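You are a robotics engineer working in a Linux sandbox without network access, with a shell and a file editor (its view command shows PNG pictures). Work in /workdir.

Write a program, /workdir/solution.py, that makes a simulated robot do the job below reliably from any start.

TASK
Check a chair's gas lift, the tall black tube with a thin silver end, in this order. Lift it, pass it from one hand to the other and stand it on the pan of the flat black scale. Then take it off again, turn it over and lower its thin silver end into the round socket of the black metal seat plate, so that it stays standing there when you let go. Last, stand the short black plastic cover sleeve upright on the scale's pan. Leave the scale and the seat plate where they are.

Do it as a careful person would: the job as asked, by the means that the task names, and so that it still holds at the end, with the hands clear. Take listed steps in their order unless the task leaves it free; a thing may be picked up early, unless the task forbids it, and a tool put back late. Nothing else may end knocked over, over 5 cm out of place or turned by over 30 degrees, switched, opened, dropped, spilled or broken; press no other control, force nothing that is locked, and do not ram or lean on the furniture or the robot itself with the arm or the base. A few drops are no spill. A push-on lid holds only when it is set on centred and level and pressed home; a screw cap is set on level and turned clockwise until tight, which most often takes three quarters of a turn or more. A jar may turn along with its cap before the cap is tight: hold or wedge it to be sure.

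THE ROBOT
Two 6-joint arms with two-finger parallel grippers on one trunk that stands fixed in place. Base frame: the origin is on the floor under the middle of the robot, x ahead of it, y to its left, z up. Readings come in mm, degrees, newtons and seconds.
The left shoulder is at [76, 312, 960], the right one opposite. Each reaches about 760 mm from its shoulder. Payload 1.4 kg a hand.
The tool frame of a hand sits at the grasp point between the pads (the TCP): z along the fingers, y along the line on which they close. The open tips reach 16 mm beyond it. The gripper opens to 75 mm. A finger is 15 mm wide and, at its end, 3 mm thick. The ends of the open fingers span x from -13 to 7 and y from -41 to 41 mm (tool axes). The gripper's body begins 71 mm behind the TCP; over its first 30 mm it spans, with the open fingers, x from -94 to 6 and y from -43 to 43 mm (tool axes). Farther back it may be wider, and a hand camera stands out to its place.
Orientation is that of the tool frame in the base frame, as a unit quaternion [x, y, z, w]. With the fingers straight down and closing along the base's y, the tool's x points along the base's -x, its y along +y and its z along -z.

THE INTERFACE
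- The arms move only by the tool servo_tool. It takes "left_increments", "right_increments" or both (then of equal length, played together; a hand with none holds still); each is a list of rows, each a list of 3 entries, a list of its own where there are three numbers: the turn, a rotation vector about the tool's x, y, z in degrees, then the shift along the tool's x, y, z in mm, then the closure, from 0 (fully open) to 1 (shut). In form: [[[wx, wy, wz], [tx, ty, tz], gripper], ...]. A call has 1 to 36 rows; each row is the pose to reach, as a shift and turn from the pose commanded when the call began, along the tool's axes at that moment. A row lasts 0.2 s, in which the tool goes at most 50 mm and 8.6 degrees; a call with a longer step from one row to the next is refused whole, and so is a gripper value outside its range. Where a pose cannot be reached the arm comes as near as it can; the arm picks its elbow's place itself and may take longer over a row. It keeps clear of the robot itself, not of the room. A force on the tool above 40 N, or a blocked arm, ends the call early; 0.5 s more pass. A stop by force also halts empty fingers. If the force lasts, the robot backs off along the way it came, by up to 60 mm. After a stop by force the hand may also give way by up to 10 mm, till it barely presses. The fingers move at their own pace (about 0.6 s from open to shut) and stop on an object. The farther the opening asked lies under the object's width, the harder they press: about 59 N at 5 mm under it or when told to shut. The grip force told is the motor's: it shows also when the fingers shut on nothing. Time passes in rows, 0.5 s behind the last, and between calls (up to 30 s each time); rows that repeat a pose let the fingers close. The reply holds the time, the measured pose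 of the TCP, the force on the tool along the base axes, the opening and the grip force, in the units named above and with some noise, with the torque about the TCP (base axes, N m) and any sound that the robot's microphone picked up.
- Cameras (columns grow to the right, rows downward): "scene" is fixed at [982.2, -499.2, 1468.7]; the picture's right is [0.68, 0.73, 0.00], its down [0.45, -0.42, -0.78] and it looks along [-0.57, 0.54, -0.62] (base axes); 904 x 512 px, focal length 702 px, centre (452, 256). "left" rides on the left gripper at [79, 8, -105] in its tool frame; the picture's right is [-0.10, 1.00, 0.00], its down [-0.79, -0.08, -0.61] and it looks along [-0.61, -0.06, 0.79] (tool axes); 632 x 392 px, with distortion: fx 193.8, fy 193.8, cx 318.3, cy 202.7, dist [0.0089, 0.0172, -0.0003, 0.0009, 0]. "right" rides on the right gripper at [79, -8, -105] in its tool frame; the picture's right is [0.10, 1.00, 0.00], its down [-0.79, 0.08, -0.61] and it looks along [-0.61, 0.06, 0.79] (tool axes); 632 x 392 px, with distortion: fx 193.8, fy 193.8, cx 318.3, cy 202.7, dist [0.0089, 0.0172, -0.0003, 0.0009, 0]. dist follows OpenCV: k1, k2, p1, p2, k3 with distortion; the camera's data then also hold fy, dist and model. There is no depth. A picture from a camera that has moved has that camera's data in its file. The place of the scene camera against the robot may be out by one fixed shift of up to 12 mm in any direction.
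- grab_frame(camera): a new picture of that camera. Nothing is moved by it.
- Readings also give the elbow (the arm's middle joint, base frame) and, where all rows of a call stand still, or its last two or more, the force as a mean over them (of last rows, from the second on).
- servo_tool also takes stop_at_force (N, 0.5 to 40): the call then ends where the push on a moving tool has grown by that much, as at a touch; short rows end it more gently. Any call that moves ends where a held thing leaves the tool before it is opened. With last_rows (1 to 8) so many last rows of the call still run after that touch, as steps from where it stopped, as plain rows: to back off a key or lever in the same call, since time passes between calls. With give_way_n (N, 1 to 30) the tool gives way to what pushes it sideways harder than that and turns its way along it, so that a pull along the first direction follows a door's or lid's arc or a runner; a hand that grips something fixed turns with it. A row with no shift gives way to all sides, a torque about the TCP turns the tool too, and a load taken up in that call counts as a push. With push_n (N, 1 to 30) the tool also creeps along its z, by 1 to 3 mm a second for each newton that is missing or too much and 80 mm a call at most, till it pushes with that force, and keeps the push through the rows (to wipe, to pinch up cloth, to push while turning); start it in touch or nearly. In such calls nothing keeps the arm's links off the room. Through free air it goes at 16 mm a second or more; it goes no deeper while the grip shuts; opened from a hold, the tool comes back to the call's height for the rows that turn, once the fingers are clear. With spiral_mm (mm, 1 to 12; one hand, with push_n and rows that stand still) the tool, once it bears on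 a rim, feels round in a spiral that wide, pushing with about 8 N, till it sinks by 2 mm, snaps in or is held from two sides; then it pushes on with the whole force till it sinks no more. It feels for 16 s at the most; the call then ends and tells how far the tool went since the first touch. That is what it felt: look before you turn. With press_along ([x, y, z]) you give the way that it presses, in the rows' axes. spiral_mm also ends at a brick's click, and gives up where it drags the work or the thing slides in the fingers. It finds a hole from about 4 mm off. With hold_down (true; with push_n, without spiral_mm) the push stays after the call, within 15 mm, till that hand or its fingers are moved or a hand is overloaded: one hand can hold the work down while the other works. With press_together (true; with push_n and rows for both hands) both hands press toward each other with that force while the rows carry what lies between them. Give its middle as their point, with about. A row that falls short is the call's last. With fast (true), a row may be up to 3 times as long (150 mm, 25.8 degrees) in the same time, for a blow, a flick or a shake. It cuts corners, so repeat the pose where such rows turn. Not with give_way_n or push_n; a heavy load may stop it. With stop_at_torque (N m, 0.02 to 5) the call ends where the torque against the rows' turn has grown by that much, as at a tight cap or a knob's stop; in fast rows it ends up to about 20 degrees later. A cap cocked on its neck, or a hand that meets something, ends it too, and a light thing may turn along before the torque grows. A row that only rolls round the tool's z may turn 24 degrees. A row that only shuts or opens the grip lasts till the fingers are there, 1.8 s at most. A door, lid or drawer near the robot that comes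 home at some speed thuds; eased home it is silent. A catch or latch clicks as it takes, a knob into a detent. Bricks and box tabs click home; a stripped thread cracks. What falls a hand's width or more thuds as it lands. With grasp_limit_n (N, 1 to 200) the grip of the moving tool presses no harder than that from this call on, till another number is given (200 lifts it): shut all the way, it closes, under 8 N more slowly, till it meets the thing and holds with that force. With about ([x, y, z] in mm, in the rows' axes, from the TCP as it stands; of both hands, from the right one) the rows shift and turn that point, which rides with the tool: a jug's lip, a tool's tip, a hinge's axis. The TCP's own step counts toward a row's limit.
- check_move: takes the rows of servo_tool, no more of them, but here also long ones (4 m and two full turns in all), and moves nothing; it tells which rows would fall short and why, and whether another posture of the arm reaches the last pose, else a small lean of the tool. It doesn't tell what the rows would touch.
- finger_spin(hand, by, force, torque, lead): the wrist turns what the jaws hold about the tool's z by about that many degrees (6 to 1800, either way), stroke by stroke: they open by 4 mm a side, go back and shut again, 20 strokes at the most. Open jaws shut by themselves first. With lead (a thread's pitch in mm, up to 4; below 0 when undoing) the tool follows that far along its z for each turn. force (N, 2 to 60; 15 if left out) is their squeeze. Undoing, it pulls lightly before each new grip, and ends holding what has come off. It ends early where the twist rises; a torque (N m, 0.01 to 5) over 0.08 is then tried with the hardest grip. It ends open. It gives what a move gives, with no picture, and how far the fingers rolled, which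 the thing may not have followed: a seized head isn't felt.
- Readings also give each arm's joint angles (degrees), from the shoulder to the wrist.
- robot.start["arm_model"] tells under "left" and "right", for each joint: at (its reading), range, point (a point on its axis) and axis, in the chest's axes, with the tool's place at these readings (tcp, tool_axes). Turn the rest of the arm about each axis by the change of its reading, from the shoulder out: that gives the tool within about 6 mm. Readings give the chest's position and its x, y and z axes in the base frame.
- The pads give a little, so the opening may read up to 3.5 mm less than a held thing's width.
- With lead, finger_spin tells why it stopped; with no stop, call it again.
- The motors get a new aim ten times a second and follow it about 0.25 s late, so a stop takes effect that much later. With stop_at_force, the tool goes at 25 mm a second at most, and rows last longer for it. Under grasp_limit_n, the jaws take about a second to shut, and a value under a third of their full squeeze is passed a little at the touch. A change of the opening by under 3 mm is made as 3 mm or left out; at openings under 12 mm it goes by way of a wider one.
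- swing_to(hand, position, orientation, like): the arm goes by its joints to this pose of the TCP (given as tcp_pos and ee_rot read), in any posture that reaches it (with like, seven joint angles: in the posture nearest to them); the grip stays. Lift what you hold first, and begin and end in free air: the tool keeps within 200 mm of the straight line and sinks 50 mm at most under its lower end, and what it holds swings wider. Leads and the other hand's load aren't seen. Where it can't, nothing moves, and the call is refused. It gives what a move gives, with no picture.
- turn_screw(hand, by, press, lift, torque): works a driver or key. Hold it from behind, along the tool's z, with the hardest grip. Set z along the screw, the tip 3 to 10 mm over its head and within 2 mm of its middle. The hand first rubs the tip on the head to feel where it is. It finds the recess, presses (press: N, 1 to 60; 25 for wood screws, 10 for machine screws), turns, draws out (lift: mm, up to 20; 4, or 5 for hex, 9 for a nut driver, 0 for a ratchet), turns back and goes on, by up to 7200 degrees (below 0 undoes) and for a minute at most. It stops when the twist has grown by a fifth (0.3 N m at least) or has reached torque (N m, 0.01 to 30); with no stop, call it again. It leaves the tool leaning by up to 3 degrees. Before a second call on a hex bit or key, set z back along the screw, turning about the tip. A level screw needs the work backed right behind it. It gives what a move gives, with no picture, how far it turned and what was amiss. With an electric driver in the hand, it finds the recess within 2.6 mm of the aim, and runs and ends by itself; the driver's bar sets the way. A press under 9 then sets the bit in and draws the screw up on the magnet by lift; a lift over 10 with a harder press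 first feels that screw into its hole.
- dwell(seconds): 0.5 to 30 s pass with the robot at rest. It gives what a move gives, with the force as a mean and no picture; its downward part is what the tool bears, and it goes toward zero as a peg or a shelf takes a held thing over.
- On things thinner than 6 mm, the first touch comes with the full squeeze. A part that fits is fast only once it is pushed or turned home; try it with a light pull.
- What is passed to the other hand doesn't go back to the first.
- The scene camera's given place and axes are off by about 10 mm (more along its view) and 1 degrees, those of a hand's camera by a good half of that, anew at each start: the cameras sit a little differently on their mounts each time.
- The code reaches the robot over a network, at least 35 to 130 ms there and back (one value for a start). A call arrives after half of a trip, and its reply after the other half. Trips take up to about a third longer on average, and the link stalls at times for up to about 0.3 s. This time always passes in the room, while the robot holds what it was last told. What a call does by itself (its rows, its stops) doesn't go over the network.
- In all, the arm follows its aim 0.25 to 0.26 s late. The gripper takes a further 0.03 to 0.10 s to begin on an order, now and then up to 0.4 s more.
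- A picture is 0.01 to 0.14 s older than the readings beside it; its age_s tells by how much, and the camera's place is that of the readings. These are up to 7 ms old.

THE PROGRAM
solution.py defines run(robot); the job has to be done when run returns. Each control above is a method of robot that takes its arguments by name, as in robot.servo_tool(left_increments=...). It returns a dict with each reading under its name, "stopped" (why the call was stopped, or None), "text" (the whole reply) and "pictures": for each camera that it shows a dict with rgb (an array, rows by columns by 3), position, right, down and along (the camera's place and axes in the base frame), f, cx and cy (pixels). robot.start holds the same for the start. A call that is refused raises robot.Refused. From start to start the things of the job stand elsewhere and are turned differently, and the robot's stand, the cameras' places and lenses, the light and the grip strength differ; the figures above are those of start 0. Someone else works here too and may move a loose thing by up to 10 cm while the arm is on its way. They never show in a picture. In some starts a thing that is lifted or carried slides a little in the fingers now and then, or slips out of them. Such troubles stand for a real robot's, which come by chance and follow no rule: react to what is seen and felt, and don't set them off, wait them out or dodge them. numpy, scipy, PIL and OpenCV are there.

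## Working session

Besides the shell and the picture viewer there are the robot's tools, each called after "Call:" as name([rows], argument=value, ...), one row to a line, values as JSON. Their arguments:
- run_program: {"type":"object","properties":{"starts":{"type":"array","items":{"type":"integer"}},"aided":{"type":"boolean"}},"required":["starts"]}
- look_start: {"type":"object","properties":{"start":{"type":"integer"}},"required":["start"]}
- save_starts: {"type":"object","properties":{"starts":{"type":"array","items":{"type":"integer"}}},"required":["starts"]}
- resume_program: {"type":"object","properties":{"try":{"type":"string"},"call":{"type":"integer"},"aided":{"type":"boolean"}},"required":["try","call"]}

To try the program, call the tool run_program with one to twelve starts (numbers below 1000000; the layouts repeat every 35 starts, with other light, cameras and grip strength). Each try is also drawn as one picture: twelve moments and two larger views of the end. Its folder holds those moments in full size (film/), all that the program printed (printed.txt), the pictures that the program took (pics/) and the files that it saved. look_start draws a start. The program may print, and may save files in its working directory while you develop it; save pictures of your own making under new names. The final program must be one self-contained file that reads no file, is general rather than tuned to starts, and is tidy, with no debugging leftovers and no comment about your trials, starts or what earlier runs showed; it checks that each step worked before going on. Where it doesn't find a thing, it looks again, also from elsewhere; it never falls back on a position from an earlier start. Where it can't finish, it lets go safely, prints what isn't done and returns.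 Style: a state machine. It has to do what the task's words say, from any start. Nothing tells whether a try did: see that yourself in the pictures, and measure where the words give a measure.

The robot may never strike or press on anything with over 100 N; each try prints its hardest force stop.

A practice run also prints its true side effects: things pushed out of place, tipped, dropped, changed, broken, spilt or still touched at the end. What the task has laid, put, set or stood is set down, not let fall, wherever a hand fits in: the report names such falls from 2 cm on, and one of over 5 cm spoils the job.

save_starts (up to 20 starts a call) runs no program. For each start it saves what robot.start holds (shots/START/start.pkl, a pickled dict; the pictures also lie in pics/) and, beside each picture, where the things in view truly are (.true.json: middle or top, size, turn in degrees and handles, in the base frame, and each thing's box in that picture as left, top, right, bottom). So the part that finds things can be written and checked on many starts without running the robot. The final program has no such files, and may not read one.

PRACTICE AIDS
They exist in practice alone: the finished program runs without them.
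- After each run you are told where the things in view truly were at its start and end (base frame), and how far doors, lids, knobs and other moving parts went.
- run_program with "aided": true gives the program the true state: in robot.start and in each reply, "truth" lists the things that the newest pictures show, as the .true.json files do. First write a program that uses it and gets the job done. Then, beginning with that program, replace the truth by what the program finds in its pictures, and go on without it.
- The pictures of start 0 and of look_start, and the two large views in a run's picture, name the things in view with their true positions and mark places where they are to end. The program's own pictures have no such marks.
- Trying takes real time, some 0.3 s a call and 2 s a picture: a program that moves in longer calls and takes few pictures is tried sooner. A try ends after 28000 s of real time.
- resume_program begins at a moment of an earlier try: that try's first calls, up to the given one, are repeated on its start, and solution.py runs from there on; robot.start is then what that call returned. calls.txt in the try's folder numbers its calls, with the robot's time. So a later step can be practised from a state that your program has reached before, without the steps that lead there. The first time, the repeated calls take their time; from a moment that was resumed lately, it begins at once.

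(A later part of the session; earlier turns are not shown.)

```bash
cd /workdir; wc -l src/*.py dev/*.py solution.py; cat dev/mk.sh; cat src/a_geom.py src/b_shapes.py
```

```text
   163 src/a_geom.py
   183 src/b_shapes.py
   295 src/c_vision.py
   225 src/d_arm.py
   223 src/e_world.py
   165 src/f_plan.py
   170 src/g_hands.py
   199 src/h_job.py
    65 dev/b_shapes_base.py
    12 dev/base.py
    24 dev/ctl.py
    22 dev/det1.py
    30 dev/e1.py
    22 dev/e1b.py
    70 dev/e2.py
    62 dev/e3.py
    20 dev/feas.py
    11 dev/feas2.py
    27 dev/feas3.py
    12 dev/fit1.py
    60 dev/fit2.py
    49 dev/fit3.py
    31 dev/fit4.py
    47 dev/fit5.py
    51 dev/hooks.py
    24 dev/kin0.py
    12 dev/ld.py
     9 dev/mock.py
    22 dev/rec.py
    52 dev/shapes0.py
     9 dev/tools_list.py
    11 dev/top.py
  1705 solution.py
  4082 total
cd /workdir; (cat src/[a-h]_*.py dev/rec.py; sed -n '/^def draw/,$p' dev/shapes0.py; cat dev/hooks.py "$@") > solution.py; python3 -m py_compile solution.py
import numpy as np
import cv2
from scipy.spatial.transform import Rotation

UP = np.array([0.0, 0.0, 1.0])


# ---------------------------------------------------------------- geometry

def unit(v):
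    v = np.asarray(v, float)
    return v / np.maximum(np.linalg.norm(v, axis=-1, keepdims=True), 1e-12)


def rot(vec):
    """Rotation matrix of a rotation vector in degrees."""
    return cv2.Rodrigues(np.radians(np.asarray(vec, float)).reshape(3, 1))[0]


def rotvec(R):
    """Rotation vector, in degrees, of a rotation matrix."""
    return np.degrees(Rotation.from_matrix(R).as_rotvec())


def turn_about(axis, angle):
    """Rotation matrices about a base axis (0, 1, 2) for an array of angles in degrees."""
    a = np.radians(np.asarray(angle, float))
    i, j = (axis + 1) % 3, (axis + 2) % 3
    R = np.zeros(a.shape + (3, 3))
    R[..., axis, axis] = 1
    R[..., i, i] = R[..., j, j] = np.cos(a)
    R[..., j, i] = np.sin(a)
    R[..., i, j] = -np.sin(a)
    return R


def align(a, b):
    """The smallest rotation that takes direction a to direction b."""
    a, b = unit(a), unit(b)
    c = np.cross(a, b)
    return rot(unit(c) * np.degrees(np.arctan2(np.linalg.norm(c), a @ b)))


def angle_between(a, b):
    return float(np.degrees(np.arccos(np.clip(unit(a) @ unit(b), -1, 1))))


def pose(R=None, p=None):
    T = np.eye(4)
    if R is not None:
        T[:3, :3] = R
    if p is not None:
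        T[:3, 3] = p
    return T


def inverse(T):
    return pose(T[:3, :3].T, -T[:3, :3].T @ T[:3, 3])


def apply(T, points):
    return np.asarray(points, float) @ T[:3, :3].T + T[:3, 3]


def shifted(T, by):
    return pose(T[:3, :3], T[:3, 3] + by)


def turned(T, R, about):
    """T turned by R (base axes) about a point."""
    return pose(R @ T[:3, :3], about + R @ (T[:3, 3] - about))


def blend(A, B, s):
    R = A[:3, :3] @ rot(s * rotvec(A[:3, :3].T @ B[:3, :3]))
    return pose(R, A[:3, 3] + s * (B[:3, 3] - A[:3, 3]))


def gap_between(A, B):
    """Distance and angle between two poses."""
    return np.linalg.norm(A[:3, 3] - B[:3, 3]), np.linalg.norm(rotvec(A[:3, :3].T @ B[:3, :3]))


LEVEL = np.array([[0.0, 0, 1], [0, 1, 0], [-1, 0, 0]])


def tool_axes(heading, dip, roll=0.0):
    """Tool axes with the fingers toward a heading and dipped; at roll 0 the camera hangs below."""
    return turn_about(2, heading) @ turn_about(1, dip) @ turn_about(0, roll) @ LEVEL


class Kinematics:
    """Closed-form kinematics of one arm.

    A posture is [yaw, shoulder, elbow, wrist pitch, wrist yaw, roll] in degrees; at zero the
    upper arm stands upright and the forearm and the fingers point ahead."""

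    JOINTS = [0, 1, 3, 4, 5, 6]
    ZERO = np.array([0.0, 0, 90, 0, 90, 0])

    def __init__(self, model, chest):
        at, points, axes, ranges = (np.array(model[k], float)[self.JOINTS]
                                    for k in ("at", "point", "axis", "range"))
        T, P, A = np.eye(4), [], []
        for i in range(6):
            P.append(apply(T, points[i]))
            A.append(T[:3, :3] @ axes[i])
            T = T @ turned(np.eye(4), rot(unit(axes[i]) * (self.ZERO[i] - at[i])), points[i])
        tcp = apply(T, model["tcp"])
        self.sign = np.sign([A[0][2], A[1][1], A[2][1], A[3][1], A[4][2], A[5][0]])
        self.low, self.high = np.sort((ranges - self.ZERO[:, None]) * self.sign[:, None], axis=1).T
        self.foot = np.array([P[0][0], P[0][1], P[1][2]]) + chest
        self.out = P[1][0] - P[0][0]
        self.upper = P[2][2] - P[1][2]
        fore = P[3] - P[2]
        self.fore = np.hypot(fore[0], fore[2])
        self.crank = np.degrees(np.arctan2(fore[2], fore[0]))
        self.wrist = P[4][0] - P[3][0]
        self.hand = np.array([P[5][2] - tcp[2], 0, tcp[0] - P[4][0]])

    def posture(self, readings):
        return (np.array(readings, float)[self.JOINTS] - self.ZERO) * self.sign

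    def chain(self, q):
        """Shoulder, elbow, wrist pitch and wrist yaw points, the wrist link's axes, the tool pose."""
        q = np.asarray(q, float)
        yaw = turn_about(2, q[..., 0])
        shoulder = self.foot + yaw[..., 0] * self.out
        elbow = shoulder + (yaw @ turn_about(1, q[..., 1]))[..., 2] * self.upper
        pitch = elbow + (yaw @ turn_about(1, q[..., 1] + q[..., 2] - self.crank))[..., 0] * self.fore
        link = yaw @ turn_about(1, q[..., 1:4].sum(-1))
        centre = pitch + link[..., 0] * self.wrist
        T = np.zeros(q.shape[:-1] + (4, 4))
        T[..., :3, :3] = link @ turn_about(2, q[..., 4]) @ turn_about(0, q[..., 5]) @ LEVEL
        T[..., :3, 3] = centre + T[..., :3, :3] @ self.hand
        T[..., 3, 3] = 1
        return shoulder, elbow, pitch, centre, link, T

    def forward(self, q):
        return self.chain(q)[-1]

    def solve(self, T):
        """Elbow-up postures for tool poses, and by how many mm each pose is out of reach."""
        R = T[..., :3, :3]
        centre = T[..., :3, 3] - R @ self.hand - self.foot
        yaw = np.degrees(np.arctan2(centre[..., 1], centre[..., 0]))
        M = turn_about(2, -yaw) @ R @ LEVEL.T
        dip = np.arctan2(-M[..., 2, 0], M[..., 0, 0])
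        side = np.degrees(np.arcsin(np.clip(M[..., 1, 0], -1, 1)))
        roll = np.degrees(np.arctan2(-M[..., 1, 2], M[..., 1, 1]))
        r = np.hypot(centre[..., 0], centre[..., 1]) - self.out - self.wrist * np.cos(dip)
        h = centre[..., 2] + self.wrist * np.sin(dip)
        d = np.hypot(r, h)
        bend = np.arccos(np.clip((d * d - self.upper ** 2 - self.fore ** 2) / (2 * self.upper * self.fore), -1, 1))
        lead = np.arctan2(self.fore * np.sin(bend), self.upper + self.fore * np.cos(bend))
        shoulder = np.degrees(np.arctan2(r, h) - lead)
        elbow = np.degrees(bend) - 90 + self.crank
        q = np.stack([yaw, shoulder, elbow, np.degrees(dip) - shoulder - elbow, side, roll], -1)
        return q, d - self.upper - self.fore

    def slack(self, q):
        """Degrees left to the nearest joint limit."""
        return np.minimum(q - self.low, self.high - q).min(-1)


# ---------------------------------------------------------------- the parts (mm, origin under their middle)

TABLE = 715.0


def rounded_box(width, length, corner, centre=(0, 0), step=2.0):
    """Points round a rounded rectangle and their outward normals, in the plane z = 0."""
    points, normals = [], []
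    half = np.array([width, length]) / 2 - corner
    for k, sign in enumerate(((1, 1), (-1, 1), (-1, -1), (1, -1))):
        a = np.radians(90 * k + np.arange(0.5, max(int(corner * 1.6 / step), 1)) * 90 / max(int(corner * 1.6 / step), 1))
        arc = np.c_[np.cos(a), np.sin(a)]
        n = np.array([-np.sin(k * np.pi / 2), np.cos(k * np.pi / 2)])
        count = max(int(2 * half[k % 2] / step), 1)
        run = (np.arange(0.5, count) * 2 * half[k % 2] / count)[:, None] * [-n[1], n[0]]
        points += [half * sign + corner * arc, half * sign + corner * n + run]
        normals += [arc, np.tile(n, (count, 1))]
    points, normals = np.concatenate(points) + centre, np.concatenate(normals)
    return np.c_[points, 0 * points[:, 0]], np.c_[normals, 0 * points[:, 0]]


def slab_outline(rim, bottom, top, eye):
    """The silhouette of an upright prism: its lower edge where it faces the eye, else its upper."""
    points, normals = rim
    facing = ((eye - points) * normals).sum(1) > 0
    return points + np.where(facing, bottom, top)[:, None] * UP, np.cross(UP, normals), normals


def lathe_outline(profile, eye, step=2.0):
    """The silhouette of a body turned about z, from its (radius, height) corners bottom up."""
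    profile = np.array(profile, float)
    runs = np.diff(profile, axis=0)
    faces = np.r_[[[0, -1]], unit(runs)[:, ::-1] * [1, -1], [[0, 1]]]
    toward, away = np.arctan2(eye[1], eye[0]), np.hypot(eye[0], eye[1])
    parts = []
    for (r, z), below, above in zip(profile, faces, faces[1:]):
        if below[0] * above[1] - below[1] * above[0] > 0.3:
            a = toward + np.arange(0, 2 * np.pi, step / r)
            radial = np.c_[np.cos(a), np.sin(a), 0 * a]
            sight = np.c_[away * np.cos(a - toward) - r, 0 * a + eye[2] - z]
            on = radial[(sight @ below) * (sight @ above) < 0]
            mean = unit(below + above)
            parts.append((r * on + z * UP, np.cross(UP, on), mean[0] * on + mean[1] * UP))
    for start, run, face in zip(profile, runs, faces[1:]):
        cosine = (start[0] - face[1] * (eye[2] - start[1]) / max(face[0], 1e-6)) / away
        if abs(cosine) < 1 and run[1] > 2 * step:
            line = start + np.arange(step / 2, run[1], step)[:, None] / run[1] * run
            for a in toward + np.arccos(cosine) * np.array([-1, 1]):
                radial = np.array([np.cos(a), np.sin(a), 0])
                parts.append((line[:, :1] * radial + line[:, 1:] * UP,
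                              np.tile(unit(run[0] * radial + run[1] * UP), (len(line), 1)), np.tile(radial, (len(line), 1))))
    return joined(parts)


def joined(parts):
    return tuple(np.concatenate(column) for column in zip(*parts))


def unhidden(outline, eye, capsules):
    """The outline without the points that have one of the capsules in front of or behind them."""
    far = eye + 2 * (outline[0] - eye)
    keep = (segment_distance(eye, far[:, None], capsules[:, :3], capsules[:, 3:6]) > capsules[:, 6]).all(1)
    return tuple(column[keep] for column in outline)


def only(outline, keep):
    return tuple(column[keep] for column in outline)


def grid_of(xs, ys, zs):
    return np.stack(np.meshgrid(xs, ys, zs), -1).reshape(-1, 3).astype(float)


class Shape:
    """A body's outline for a given eye, capsules round its bulk, and points on its black faces.

    An outline is three arrays: points, tangents, and directions toward the brighter side."""

    capsules = np.zeros((0, 7))
    black = np.zeros((0, 3))
    slab = None
    BALANCE = 0.0

    def rough_outline(self, eye):
        return self.outline(eye)


class Lift(Shape):
    name = "gas lift"
    LENGTH, TUBE, RADIUS, ROD = 290.0, 191.0, 24.8, 14.0
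    WEIGHT, BALANCE, SQUEEZE = 9.3, 118.0, 200
    capsules = np.array([[0, 0, 18, 0, 0, 176, 26], [0, 0, 205, 0, 0, 280, 15.0]])
    black = grid_of([0], [0], np.arange(20, 170, 10))

    def outline(self, eye):
        tube = lathe_outline([(21.8, 0), (self.RADIUS, 30), (self.RADIUS, self.TUBE)], eye)
        return unhidden(tube, eye, np.array([[0, 0, 200, 0, 0, 280, 17.0]]))


class Cover(Shape):
    name = "cover sleeve"
    RADIUS, WALL, LENGTH = 33.3, 62.0, 77.0
    WEIGHT, BALANCE, SQUEEZE = 0.6, 35.0, 14
    capsules = np.array([[0, 0, 26, 0, 0, 51, 39.0]])
    black = grid_of([-12, 12], [-12, 12], [20, 38, 56])

    def outline(self, eye):
        return lathe_outline([(self.RADIUS, 0), (self.RADIUS, self.WALL), (27.8, self.LENGTH)], eye)


class Scale(Shape):
    name = "scale"
    HEIGHT, PAN, PAN_SIZE = 18.0, np.array([0, 18.0, 18.0]), np.array([146.0, 140.0])
    RIM = rounded_box(170, 220, 22)
    slab = np.array([85.0, 110.0, HEIGHT])
    DISPLAY = rounded_box(60, 24, 0.5, (0, -86.2))
    black = grid_of([-65, -22, 22, 65], [-55, -10, 35, 75], [18])

    def rough_outline(self, eye):
        return slab_outline(self.RIM, 0, self.HEIGHT, eye)

    def outline(self, eye):
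        rim = slab_outline(self.RIM, 0, self.HEIGHT - 1, eye)
        display = slab_outline((self.DISPLAY[0], -self.DISPLAY[1]), self.HEIGHT, self.HEIGHT, eye)
        return joined([only(rim, (unit(eye - rim[0]) * rim[2]).sum(1) < -0.08), display])


class Plate(Shape):
    name = "seat plate"
    SOCKET, RIM_HEIGHT, FLOOR_HEIGHT = np.array([0, -45.0, 0]), 62.0, 31.0
    RIM = rounded_box(184, 264, 20)
    slab = np.array([92.0, 132.0, 3.0])
    HANDLE, BORE = rounded_box(62, 32, 5, (201, -45)), rounded_box(28.02, 28.02, 14, SOCKET[:2])
    LEVER = grid_of(np.arange(42, 90, 4), [-45], [16])
    SLOTS = [rounded_box(9, 22, 0.5, (x, y)) for x in (-68, 68) for y in (-110, 110)]
    capsules = np.array([[0, 52, 38, 0, 52, 45, 35], [0, -45, 35, 0, -45, 45, 27],
                         [-18, -65, 14, -18, 65, 14, 22], [18, -65, 14, 18, 65, 14, 22],
                         [35, -45, 16, 170, -45, 30, 8], [178, -52, 33, 225, -52, 37, 11], [178, -38, 33, 225, -38, 37, 11.0]])
    black = grid_of([-75, -55, 55, 75], [-85, -15, 40, 85], [2])

    def rough_outline(self, eye):
        return slab_outline(self.RIM, 0, 2.5, eye)

    def outline(self, eye):
        slots = [slab_outline((points, -normals), 0, 2.5, eye) for points, normals in self.SLOTS]
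        return joined([unhidden(joined([self.rough_outline(eye)] + slots), eye, self.capsules),
                       unhidden(slab_outline(self.HANDLE, 30, 39, eye), eye, self.capsules[[0, 1, 4]]),
                       unhidden(slab_outline(self.BORE, self.RIM_HEIGHT, self.RIM_HEIGHT, eye), eye, self.capsules[:1])])


class Chest(Shape):
    """The robot's own cross beam, in the base frame: it pins the scene camera to the robot."""

    LOW, HIGH = np.array([-79, -432.9, 794.3]), np.array([162.5, 432.9, 858.0])

    def outline(self, eye):
        size, middle = self.HIGH - self.LOW, (self.HIGH + self.LOW) / 2
        return slab_outline(rounded_box(size[0], size[1], 1, middle[:2], step=8), self.LOW[2], self.HIGH[2], eye)


class Fingers(Shape):
    """The fingers as the hand's own camera sees them, in the tool frame."""

    INNER = np.array([[5, 0, 14.2], [-4.5, 0, 14.3], [-16.8, 0, 0.7], [-43.2, 0, -40]])
    OUTER = np.array([[6.3, 2.7, 14.2], [8.3, 6.4, -15.6], [10.3, 16.3, -45]])
    BULK = np.r_[INNER, OUTER, [[7, 0, 16], [-62, 0, -68], [12, 22, -55], [12, 24, -72], [12, 0, -72], [-50, 24, -72]]]
    BODY = grid_of([-94, 12], [-48, 48], [-104, -62])

    def __init__(self, gap):
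        self.gap = gap

    def sides(self, points):
        return [(points + [0, self.gap / 2, 0]) * [1, side, 1] for side in (-1, 1)]

    def outline(self, eye):
        parts = []
        for line in self.sides(self.INNER) + self.sides(self.OUTER):
            for a, b in zip(line, line[1:]):
                s = np.arange(0.5, np.linalg.norm(b - a), 1.3)[:, None]
                parts.append((a + s * unit(b - a), np.tile(unit(b - a), (len(s), 1)), np.tile([0, 1.0, 0], (len(s), 1))))
        return joined(parts)
```

```bash
cd /workdir; cat src/c_vision.py
```

```text
# ---------------------------------------------------------------- fitting outlines to pictures

class Node:
    """A pose with a Gaussian prior, riding on a parent.

    The columns of root are the one-sigma ways it may deviate: a shift in mm, then a turn in
    degrees about its own origin, both in the parent's axes."""

    def __init__(self, mean, root=None, parent=None, shape=None):
        self.parent, self.shape = parent, shape
        self.reset(mean, np.zeros((6, 0)) if root is None else root)

    def reset(self, mean, root):
        self.mean, self.root = mean, root
        self.z, self.covariance = np.zeros(root.shape[1]), np.eye(root.shape[1])

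    def commit(self, drift):
        """Make the fitted pose the prior, with its doubt and a drift (a root) on top."""
        variances, ways = np.linalg.eigh(self.root @ self.covariance @ self.root.T + drift @ drift.T)
        keep = variances > 1e-8
        self.reset(self.local(), ways[:, keep] * np.sqrt(variances[keep]))

    def local(self):
        d = self.root @ self.z
        return pose(rot(d[3:]) @ self.mean[:3, :3], self.mean[:3, 3] + d[:3])

    def world(self):
        return self.local() if self.parent is None else self.parent.world() @ self.local()

    def rides_on(self, other):
        return self is other or (self.parent is not None and self.parent.rides_on(other))

    def motion(self, points):
        """How points that ride on this node move with each of its unknowns."""
        axes = np.eye(3) if self.parent is None else self.parent.world()[:3, :3]
        shift, turn = axes @ self.root[:3], np.radians(axes @ self.root[3:])
        arm = points - self.world()[:3, 3]
        return shift + np.cross(turn.T[None], arm[:, None]).transpose(0, 2, 1)


def spread(*sigmas, about=(0, 0, 0)):
    """A prior's root from the sigmas of x, y, z and of three turns about a point; zero locks one."""
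    root = np.diag(np.array(sigmas, float))
    root[:3, 3:] = np.cross(about, np.radians(root[3:, 3:]).T).T
    return root[:, np.array(sigmas) > 0]


def segment_distance(a, b, c, d):
    """Distances between segments ab and cd (broadcast)."""
    u, v, w = b - a, d - c, a - c
    uu, vv = np.maximum((u * u).sum(-1), 1e-9), np.maximum((v * v).sum(-1), 1e-9)
    uv, uw, vw = (u * v).sum(-1), (u * w).sum(-1), (v * w).sum(-1)
    s = np.clip((uv * vw - vv * uw) / np.maximum(uu * vv - uv * uv, 1e-6), 0, 1)
    t = np.clip((uv * s + vw) / vv, 0, 1)
    s = np.clip((uv * t - uw) / uu, 0, 1)
    return np.linalg.norm(w + s[..., None] * u - t[..., None] * v, axis=-1)


def moved_capsules(T, capsules):
    """Capsules are rows of two end points and a radius."""
    return np.c_[apply(T, capsules[:, :3]), apply(T, capsules[:, 3:6]), capsules[:, 6]]


class View:
    """One picture, the node of its camera and what is known to stand in the way."""

    BINS = 24

    def __init__(self, picture, node, blockers=None):
        self.node, self.rgb = node, np.asarray(picture["rgb"])[..., :3]
        self.blockers = np.zeros((0, 7)) if blockers is None else blockers
        self.focal = np.array([picture["f"], picture.get("fy", picture["f"])], float)
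        self.centre = np.array([picture["cx"], picture["cy"]], float) - 0.5
        self.dist = np.array(picture.get("dist", np.zeros(5)), float)
        grey = self.rgb.astype(np.float32) @ np.float32([0.5, 0.4, 0.1])
        self.grey, self.light = cv2.GaussianBlur(grey, (0, 0), 0.6), cv2.GaussianBlur(grey ** 2, (0, 0), 0.6)
        self.size = np.array(self.grey.shape[::-1])
        self.clear = np.zeros(self.grey.shape, np.uint8)
        self.clear[3:-3, 3:-3] = 1
        self.maps = {}

    def eye(self):
        return self.node.world()[:3, 3]

    def pixels(self, local):
        """Pixels of points given in the camera's axes."""
        xy = np.clip(local[..., :2] / np.maximum(local[..., 2:], 1e-3), -4, 4)
        if self.dist.any():
            k1, k2, p1, p2, k3 = self.dist
            x, y = xy[..., 0], xy[..., 1]
            r = x * x + y * y
            xy = np.stack([x * k + 2 * p1 * x * y + p2 * (r + 2 * x * x),
                           y * k + 2 * p2 * x * y + p1 * (r + 2 * y * y)], -1)
        return np.where(local[..., 2:] > 5, xy * self.focal + self.centre, -1e4)

    def project(self, points):
        return self.pixels(apply(inverse(self.node.world()), points))

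    def index(self, uv):
        ij = np.clip(np.rint(uv), 0, self.size - 1).astype(np.intp)
        return ij[..., 1], ij[..., 0]

    def sees(self, points, blockers=None):
        """Which points lie in the picture with nothing known in front of them."""
        seen = self.clear[self.index(self.project(points))] > 0
        caps = self.blockers if blockers is None else np.r_[self.blockers, blockers]
        if len(caps) and seen.any():
            d = segment_distance(self.eye(), points[seen][:, None], caps[:, :3], caps[:, 3:6])
            seen[seen] = (d > caps[:, 6]).all(1)
        return seen

    def normals(self, points, tangents, outward):
        """Pixels of outline points and the outline's outward normals in the picture."""
        uv = self.project(points)
        t = unit(self.project(points + 0.2 * tangents) - uv)
        n = np.stack([t[..., 1], -t[..., 0]], -1)
        return uv, n * np.sign((n * (self.project(points + 0.2 * outward) - uv)).sum(-1, keepdims=True))

    def bins(self, normals):
        return np.rint(np.arctan2(normals[..., 1], normals[..., 0]) / (2 * np.pi) * self.BINS).astype(int) % self.BINS

    def edge_map(self, reach):
        """For each direction, how near each pixel is to an edge that gets brighter that way."""
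        if reach not in self.maps:
            level = np.log(cv2.GaussianBlur(self.grey, (0, 0), 0.7) + 25)
            gx, gy = (cv2.Sobel(level, cv2.CV_32F, *d) / 8 for d in ((1, 0), (0, 1)))
            size = np.hypot(gx, gy) + 1e-6
            strength = size ** 2 / (size ** 2 + 0.07 ** 2)
            disc = cv2.getStructuringElement(cv2.MORPH_ELLIPSE, (2 * reach - 1,) * 2)
            layers = []
            for a in np.arange(self.BINS) * 2 * np.pi / self.BINS:
                match = np.exp(14 * ((gx * np.float32(np.cos(a)) + gy * np.float32(np.sin(a))) / size - 1))
                layer = cv2.dilate(cv2.GaussianBlur(strength * match, (0, 0), 0.8), disc)
                layers.append((cv2.GaussianBlur(layer, (0, 0), 0.6 * reach) * 255).astype(np.uint8) * self.clear)
            self.maps[reach] = np.array(layers)
        return self.maps[reach]

    def find_edges(self, uv, n, reach, either=False):
        """Offsets along the normals to the likeliest edge within reach, and how clear each is."""
        steps = np.arange(-reach - 1, reach + 1.1, 0.5)
        line = uv[:, None] + steps[:, None] * n[:, None]
        side = np.stack([-n[:, 1], n[:, 0]], -1)[:, None]
        profile = sum(cv2.remap(self.light, (line + k * side).astype(np.float32), None, cv2.INTER_LINEAR,
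                                borderMode=cv2.BORDER_REPLICATE) for k in (-1, 0, 1)) / 3
        slope = profile[:, 2:] - profile[:, :-2]
        slope = np.abs(slope) if either else slope
        contrast = 0.6 * slope / (profile[:, 1:-1] + 1500)
        mid = slope[:, 1:-1]
        peak = (mid >= slope[:, :-2]) & (mid > slope[:, 2:]) & (mid > 0)
        clarity = contrast[:, 1:-1] ** 2 / (contrast[:, 1:-1] ** 2 + 0.07 ** 2) * peak
        best = (clarity * np.exp(-0.4 * (steps[2:-2] / reach) ** 2)).argmax(1)
        i = np.arange(len(uv))
        a, b, c = slope[i, best], slope[i, best + 1], slope[i, best + 2]
        fine = np.clip(0.5 * (a - c) / np.minimum(a - 2 * b + c, -1e-6), -0.5, 0.5)
        return steps[2:-2][best] + 0.5 * fine, clarity[i, best]


class Sighting:
    """The outline of one body in one view."""

    def __init__(self, view, body, others=()):
        self.view, self.body, self.others = view, body, [o for o in others if o is not body]

    def trace(self):
        """Work out which outline points should show, about two pixels apart."""
        view, T = self.view, self.body.world()
        local, tangents, outward = self.body.shape.outline(apply(inverse(T), view.eye()))
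        points, tangents = apply(T, local), tangents @ T[:3, :3].T
        uv, n = view.normals(points, tangents, outward @ T[:3, :3].T)
        if isinstance(self.body.shape, Fingers):
            keep = np.ones(len(uv), bool)
        else:
            keep = view.sees(points, np.concatenate(
                [np.zeros((0, 7))] + [moved_capsules(o.world(), o.shape.capsules) for o in self.others]))
        cells = (np.floor(uv / 2.5) @ [1, 4096]) * 8 + view.bins(n) // 4
        keep &= np.isin(np.arange(len(uv)), np.unique(cells, return_index=True)[1])
        self.local, self.uv, self.n = local[keep], uv[keep], n[keep]
        return len(self.local)

    def measure(self, reach):
        self.edge, self.clarity = np.zeros((0, 2)), np.zeros(0)
        if self.trace():
            offset, self.clarity = self.view.find_edges(self.uv, self.n, reach, isinstance(self.body.shape, Fingers))
            self.edge = self.uv + offset[:, None] * self.n

    def flow(self, nodes):
        """Pixels of the outline points and how they move with the unknowns of the nodes."""
        points = apply(self.body.world(), self.local)
        uv = self.view.project(points[None] + 0.1 * np.eye(4, 3, -1)[:, None])
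        slope = (uv[1:] - uv[0]).transpose(1, 2, 0) / 0.1
        parts = [(int(self.body.rides_on(k)) - int(self.view.node.rides_on(k))) for k in nodes]
        return uv[0], np.concatenate([sign * slope @ k.motion(points) if sign else np.zeros((len(points), 2, len(k.z)))
                                      for sign, k in zip(parts, nodes)], 2)

    def support(self):
        """How many outline points lie on an edge, and how many should show."""
        self.measure(2)
        miss = np.linalg.norm(self.edge - self.uv, axis=1)
        return float((np.minimum(self.clarity * 2, 1) * np.exp(-0.5 * (miss / 0.8) ** 2)).sum()), len(miss)


def support(sightings):
    """The share of the visible outline that lies on edges, and the number of such points."""
    hits, count = np.sum([s.support() for s in sightings] + [(0, 0)], axis=0)
    return hits / max(count, 1), hits


def advance(nodes, step):
    for node in nodes:
        node.z, step = node.z + step[:len(node.z)], step[len(node.z):]


def refine(sightings, nodes, reaches=(5, 3, 2, 2)):
    """Pull the nodes onto the edges; each is left with the covariance of its unknowns."""
    for reach in reaches:
        for s in sightings:
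            s.measure(reach)
        for _ in range(3):
            z = np.concatenate([k.z for k in nodes])
            H, g = np.eye(len(z)), -z
            for s in sightings:
                if len(s.local):
                    uv, flow = s.flow(nodes)
                    J, miss = np.einsum("ni,nik->nk", s.n, flow), ((s.edge - uv) * s.n).sum(1)
                    w = s.clarity / (1 + (miss / (0.35 * reach)) ** 2) ** 2 / (0.35 * reach) ** 2
                    H, g = H + J.T @ (w[:, None] * J), g + J.T @ (w * miss)
            advance(nodes, np.linalg.solve(H, g))
    covariance, ends = np.linalg.inv(H), np.cumsum([len(k.z) for k in nodes])
    for node, end in zip(nodes, ends):
        node.covariance = covariance[end - len(node.z):end, end - len(node.z):end]


def search(sightings, nodes, rounds=((4, 1.0), (4, 0.45), (2, 0.25), (2, 0.1)), tries=2500):
    """Look through the nodes' priors for where the outlines lie best on edges."""
    random = np.random.default_rng(0)
    for reach, width in rounds:
        live = [s for s in sightings if s.trace()]
        if not live:
            return
        z = np.concatenate([k.z for k in nodes])
        steps = random.normal(size=(tries, len(z))) * width * random.uniform(0.3, 1.3, (tries, 1))
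        steps[0] = 0
        score = -0.5 * ((z + steps) ** 2).sum(1)
        for s in live:
            stride = len(s.local) // 90 + 1
            uv, flow = (a[::stride] for a in s.flow(nodes))
            rows, cols = s.view.index(uv + (flow @ steps.T).transpose(2, 0, 1))
            score += s.view.edge_map(reach)[s.view.bins(s.n[::stride]), rows, cols].sum(1) * stride / 255
        advance(nodes, steps[score.argmax()])


def blackness(view, body):
    """The share of a body's black faces that is clearly darker than the table round it."""
    T = body.world()
    points = apply(T, body.shape.black)
    points = points[view.sees(points)]
    ring = turn_about(2, np.arange(0, 360, 10))[:, :, 0] * np.tile([120, 200], 18)[:, None] + [T[0, 3], T[1, 3], TABLE]
    ring = ring[view.sees(ring)]
    if len(points) == 0 or len(ring) == 0:
        return 0.0
    table = np.percentile(view.grey[view.index(view.project(ring))], 65)
    return float(np.mean(view.grey[view.index(view.project(points))] < 0.7 * table))


def scan(view, shape, rests, area, ground, count=8, step=8.0, tile=128.0):
    """The places where the shape's outline best meets edges.

    rests are the poses to try at each spot; ground gives the spots' heights, nan where there is no room."""
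    to_camera, edges, found = inverse(view.node.world()), view.edge_map(4), []
    offsets = grid_of(*[np.arange(-tile / 2, tile / 2, step)] * 2, [0])
    for centre in grid_of(np.arange(area[0], area[1], tile) + tile / 2, np.arange(area[2], area[3], tile) + tile / 2, [TABLE]):
        rise = ground(centre + offsets) - TABLE
        spots = (offsets + rise[:, None] * UP)[np.isfinite(rise)]
        if len(spots) == 0 or not view.sees(centre + 1.5 * offsets[::7] + 20 * UP).any():
            continue
        for rest in rests:
            T = shifted(rest, centre)
            outline = shape.rough_outline(apply(inverse(T), view.eye()))
            points, tangents, outward = only(outline, np.linspace(0, len(outline[0]) - 1, 40).astype(int))
            points = apply(T, points)
            bins = view.bins(view.normals(points, tangents @ T[:3, :3].T, outward @ T[:3, :3].T)[1])
            local = apply(to_camera, points).astype(np.float32) + (spots @ to_camera[:3, :3].T).astype(np.float32)[:, None]
            rows, cols = view.index(view.pixels(local))
            score = edges[bins, rows, cols].sum(1) / np.maximum(view.clear[rows, cols].sum(1), 28)
            found.append((score.max(), shifted(T, spots[score.argmax()])))
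    best = []
    for _, T in sorted(found, key=lambda f: -f[0]):
        if all(d > 30 or a > 20 for d, a in (gap_between(T, B) for B in best)):
            best.append(T)
        if len(best) == count:
            break
    return best
```

```bash
cd /workdir; cat src/d_arm.py
```

```text
# ---------------------------------------------------------------- the arms

class Trouble(Exception):
    """A step did not go as it should."""


def camera_pose(picture):
    axes = np.column_stack([picture["right"], picture["down"], picture["along"]])
    return pose(Rotation.from_matrix(axes).as_matrix(), picture["position"])


def between(a, b, step=2.5):
    return np.linspace(a, b, int(np.abs(b - a).max() / step) + 2)


def eased(poses, mm, degrees):
    """Indices into a dense list of poses that make rows with a gentle start and stop."""
    steps = np.array([gap_between(a, b) for a, b in zip(poses, poses[1:])]) / [mm, degrees]
    way = np.r_[0, np.cumsum(np.linalg.norm(steps, axis=1))]
    count = int(way[-1]) + 3
    pace = np.minimum(np.minimum(np.arange(1, count + 1), np.arange(count, 0, -1)) / 3, 1)
    return np.interp(np.cumsum(pace) / pace.sum() * way[-1], way, np.arange(len(way)))


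def play(commands, **options):
    """Send equally long lists of commanded postures, one for each arm that is to move."""
    arms = list(commands)
    for first in range(0, len(commands[arms[0]]), 36):
        chunks = {arm: np.clip(commands[arm][first:first + 36], arm.kin.low + 0.3, arm.kin.high - 0.3) for arm in arms}
        rows = {arm.name + "_increments": arm.rows(chunks[arm]) for arm in arms}
        reply = arms[0].robot.servo_tool(**rows, **options)
        for arm in arms:
            arm.aim = chunks[arm][-1]
        for arm in (arms[0], arms[0].other):
            arm.read(reply)
        if reply["stopped"]:
            for arm in arms:
                arm.aim = arm.q
            raise Trouble(reply["stopped"])


class Arm:
    """One arm: what it reads, what it was told, and where its hand truly is.

    The true hand is the read posture plus an error in each joint, then a small shift and turn;
    these twelve errors are learnt from the pictures. The joints are springs with friction, so a
    command has to lead its posture; each joint's law for that is learnt from the moves."""

    FIRST_DOUBT = np.array([1.0, 1.2, 1.2, 2.5, 2.5, 2.5, 1.5, 1.5, 1.5, 0.5, 0.5, 0.5])
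    PLAY = np.array([0.3, 0.4, 0.4, 1.0, 1.0, 1.0, 0.5, 0.5, 0.5, 0.2, 0.2, 0.2])
    STIFFNESS = np.array([80.0, 80, 80, 10, 10, 10])
    FRICTION = np.array([0.22, 0.6, 0.45, 0.4, 0.4, 0.3])
    SHAKE = np.array([0.7, -1.9, 1.4, -1.3, 1.3, 1.2])

    def __init__(self, robot, name):
        self.robot, self.name, self.other = robot, name, None
        self.kin = Kinematics(robot.start["arm_model"][name], np.array(robot.start["chest position"]))
        self.error, self.doubt = np.zeros(12), np.diag(self.FIRST_DOUBT ** 2)
        self.law = np.c_[np.ones(6), self.FRICTION, np.zeros(6)]
        self.law_doubt = np.tile(np.diag([0.1, 0.12, 0.2]) ** 2, (6, 1, 1))
        self.closure, self.load, self.bearing = 0.0, None, 0.0
        self.hand = Node(np.eye(4))
        self.read(robot.start)
        self.aim, self.seen_at = self.q, self.q
        self.nominal_mount = inverse(self.hand.world()) @ camera_pose(robot.start["pictures"][name])
        self.mount = Node(self.nominal_mount, spread(4.5, 4.5, 5.5, 0.35, 0.35, 0.35), self.hand)

    def read(self, reply):
        self.gap = reply[self.name + "_finger_gap"]
        q = self.kin.posture(reply[self.name + "_joint angles"])
        J = self.twists(q)[:3]
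        self.q = q + J.T @ np.linalg.solve(J @ J.T + 4 * np.eye(3), reply[self.name + "_tcp_pos"] - self.kin.forward(q)[:3, 3])
        self.place_hand()

    # -- where the hand truly is

    def twists(self, q, point=(0, 0, 0)):
        """The shift of a point of the tool, and the tool's turn, for one degree of each joint."""
        shoulder, elbow, pitch, centre, link, T = self.kin.chain(q)
        axes = np.stack([0 * elbow + UP] + [link[..., 1]] * 3 + [link[..., 2], T[..., :3, 2]], -2)
        pivots = np.stack([0 * elbow + self.kin.foot, shoulder, elbow, pitch, centre, centre], -2)
        at = T[..., :3, 3] + T[..., :3, :3] @ np.asarray(point, float)
        return np.swapaxes(np.concatenate([np.radians(np.cross(axes, at[..., None, :] - pivots)), axes], -1), -1, -2)

    def slip(self):
        return pose(rot(self.error[9:]), self.error[6:9])

    def pose_at(self, q):
        """Where the hand truly is at read postures."""
        return self.kin.forward(q + self.error[:6]) @ self.slip()

    def posture_for(self, T):
        """The read postures that truly put the hand at T, and by how much they are out of reach."""
        q, short = self.kin.solve(T @ inverse(self.slip()))
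        return q - self.error[:6], short

    def place_hand(self):
        T = self.pose_at(self.q)
        ways = np.c_[self.twists(self.q + self.error[:6]), np.kron(np.eye(2), T[:3, :3])]
        self.doubt_root = np.linalg.cholesky(self.doubt)
        self.hand.reset(T, ways @ self.doubt_root)

    def loosen(self, share):
        self.doubt = self.doubt + np.diag((share * self.PLAY) ** 2)

    def before_looking(self):
        moved = np.abs(self.q - self.seen_at).max()
        self.loosen(min(0.05 + 0.2 * min(moved, 1) + moved / 40, 1.3))
        self.seen_at = self.q
        self.place_hand()

    def after_looking(self):
        """Take over what the pictures told about the hand."""
        T = self.hand.world()
        self.error = self.error + self.doubt_root @ self.hand.z
        self.doubt = self.doubt_root @ self.hand.covariance @ self.doubt_root.T + 1e-6 * np.eye(12)
        rest = inverse(self.kin.forward(self.q + self.error[:6])) @ T
        self.error[6:] = np.r_[rest[:3, 3], rotvec(rest[:3, :3])]
        self.place_hand()

    # -- bulk

    def hand_capsules(self, gap=None):
        """The fingers (first four), the gripper's body and the camera, in the tool frame."""
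        y = (self.gap if gap is None else gap) / 2
        eye = self.nominal_mount[:3, 3] + [5, 0, -7]
        fingers = [[1, s * (y + 2), 10, 1, s * (y + 10), -52, 6] for s in (-1, 1)]
        fingers += [[-6, s * (y + 2), 9, -52, s * (y + 10), -58, 7] for s in (-1, 1)]
        wide = max(y + 8, 30)
        return np.array(fingers + [[x, -wide, -88, x, wide, -88, 18] for x in (-10, -44, -78)]
                        + [[-44, 0, -115, -44, 0, -160, 33], [-20, 0, -150, *eye, 7], [*eye, *eye, 15]])

    def capsules(self, q, gap=None, load=None):
        """Capsules round the arm at read postures: five links, the hand, then a load (shape, grip)."""
        shoulder, elbow, pitch, centre, link, T = self.kin.chain(np.asarray(q) + self.error[:6])
        crank = elbow + 45 * unit(np.cross(pitch - elbow, link[..., 1])) + 0.1 * (pitch - elbow)
        links = [(shoulder - 70 * UP, shoulder, 45), (shoulder, elbow, 45), (crank, pitch, 42), (pitch, centre, 36),
                 (centre, centre + 45 * link[..., 2], 33)]
        links = np.stack([np.concatenate([a, b, np.full(a.shape[:-1] + (1,), r)], -1) for a, b, r in links], -2)
        parts = self.hand_capsules(gap)
        if load is not None:
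            parts = np.r_[parts, moved_capsules(load[1], load[0].capsules)]
        T = T @ self.slip()
        ends = [np.einsum("...ij,kj->...ki", T[..., :3, :3], parts[:, k:k + 3]) + T[..., None, :3, 3] for k in (0, 3)]
        return np.concatenate([links, np.concatenate(ends + [0 * ends[0][..., :1] + parts[:, 6:]], -1)], -2)

    def carried(self):
        return None if self.load is None else (self.load.shape, self.load.local())

    # -- moving

    def sag(self, q, load):
        """The degrees by which each joint's command has to lead to bear a load (shape, grip)."""
        if load is None:
            return np.zeros(np.shape(q))
        rise = self.twists(q + self.error[:6], apply(load[1], load[0].BALANCE * UP))[..., 2, :]
        return np.degrees(np.degrees(rise) / 1000 * load[0].WEIGHT / self.STIFFNESS)

    def terms(self, q, bearing, way):
        sag = self.sag(q, self.carried()) * np.asarray(bearing)[..., None]
        return np.stack([sag, 0 * sag + way, 0 * sag + 1], -1)

    def command(self, q, bearing=None, way=0.0):
        """The commands that hold postures, with a share of the load, when reached going one way."""
        return q + (self.terms(q, self.bearing if bearing is None else bearing, way) * self.law).sum(-1)

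    def learn(self, way, noise, moved):
        """Bring the joints' laws into line with where a move through free air came to rest."""
        self.law_doubt[:, 2, 2] += (0.05 + min(moved / 60, 0.35)) ** 2
        h = self.terms(self.q, self.bearing, way)
        miss = np.clip(self.aim - self.command(self.q, way=way), -1.5, 1.5)
        spread_h = np.einsum("jab,jb->ja", self.law_doubt, h)
        gain = spread_h / ((h * spread_h).sum(1) + noise ** 2)[:, None]
        self.law = self.law + gain * miss[:, None]
        self.law_doubt = self.law_doubt - gain[:, :, None] * spread_h[:, None, :]

    def rows(self, commands):
        steps = inverse(self.kin.forward(self.aim)) @ self.kin.forward(commands)
        return [[rotvec(step[:3, :3]).tolist(), step[:3, 3].tolist(), self.closure] for step in steps]

    def follow(self, path, mm=28.0, degrees=5.5, free=True):
        """Go through read postures; free says that nothing is touched at the end."""
        corners = np.r_[[self.q], path]
        dense = np.concatenate([[self.q]] + [between(a, b, 1.0)[1:] for a, b in zip(corners, corners[1:])])
        way = np.clip((dense - dense[np.maximum(np.arange(len(dense)) - 3, 0)]) / 0.4, -1, 1)
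        fade = np.maximum(1 - np.arange(len(dense)) / min(len(dense) - 1, 6), 0)[:, None]
        commands = self.command(dense, way=way) + fade * (self.aim - self.command(self.q))
        at = eased(self.kin.forward(commands), mm, degrees)
        play({self: np.column_stack([np.interp(at, np.arange(len(dense)), column) for column in commands.T])})
        if free:
            self.learn(way[-1], 0.55 - 0.35 * np.abs(way[-1]), np.abs(dense[-1] - dense[0]).max())

    def line(self, T, mm=16.0, free=True):
        """Bring the hand straight to a pose."""
        here = self.hand.world()
        path = self.posture_for(np.array([blend(here, T, s) for s in np.linspace(0, 1, 9)[1:]]))[0]
        if np.abs(np.diff(np.r_[[self.q], path], axis=0)).max() > 15 or self.kin.slack(path).min() < -3:
            raise Trouble(f"the {self.name} arm can't go straight on")
        self.follow(path, mm, mm / 5, free)

    def shake_to(self, q, strength=1.0, count=12):
        """Go to a nearby posture with a dying tremor, which keeps the joints from sticking."""
        s = np.arange(count + 1)[:, None]
        middle = self.aim + (self.command(q) - self.aim) * np.minimum((s + 1) / (0.6 * count), 1)
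        play({self: middle + strength * self.SHAKE * (-1) ** s * (1 - 0.75 * s / count) * (s < count)})

    def settle(self, T, mm=1.0, point=(0, 0, 0), tries=3, strength=1.0):
        """Bring a point of the tool to within some mm of where a nearby pose puts it."""
        for _ in range(tries):
            if np.linalg.norm(apply(self.hand.world(), point) - apply(T, point)) < mm:
                break
            self.shake_to(self.posture_for(T)[0], strength)
            self.learn(0.0, 0.08, 0.0)

    def shift_load(self, bearing, count=6):
        """Commands that take up or give off the load's weight without moving the hand."""
        self.bearing = bearing
        self.loosen(0.8)
        return np.linspace(self.aim, self.command(self.q), count + 1)[1:]

    def grip(self, closure, **options):
        self.closure = closure
        play({self: np.array([self.aim] * 4)}, **options)
```

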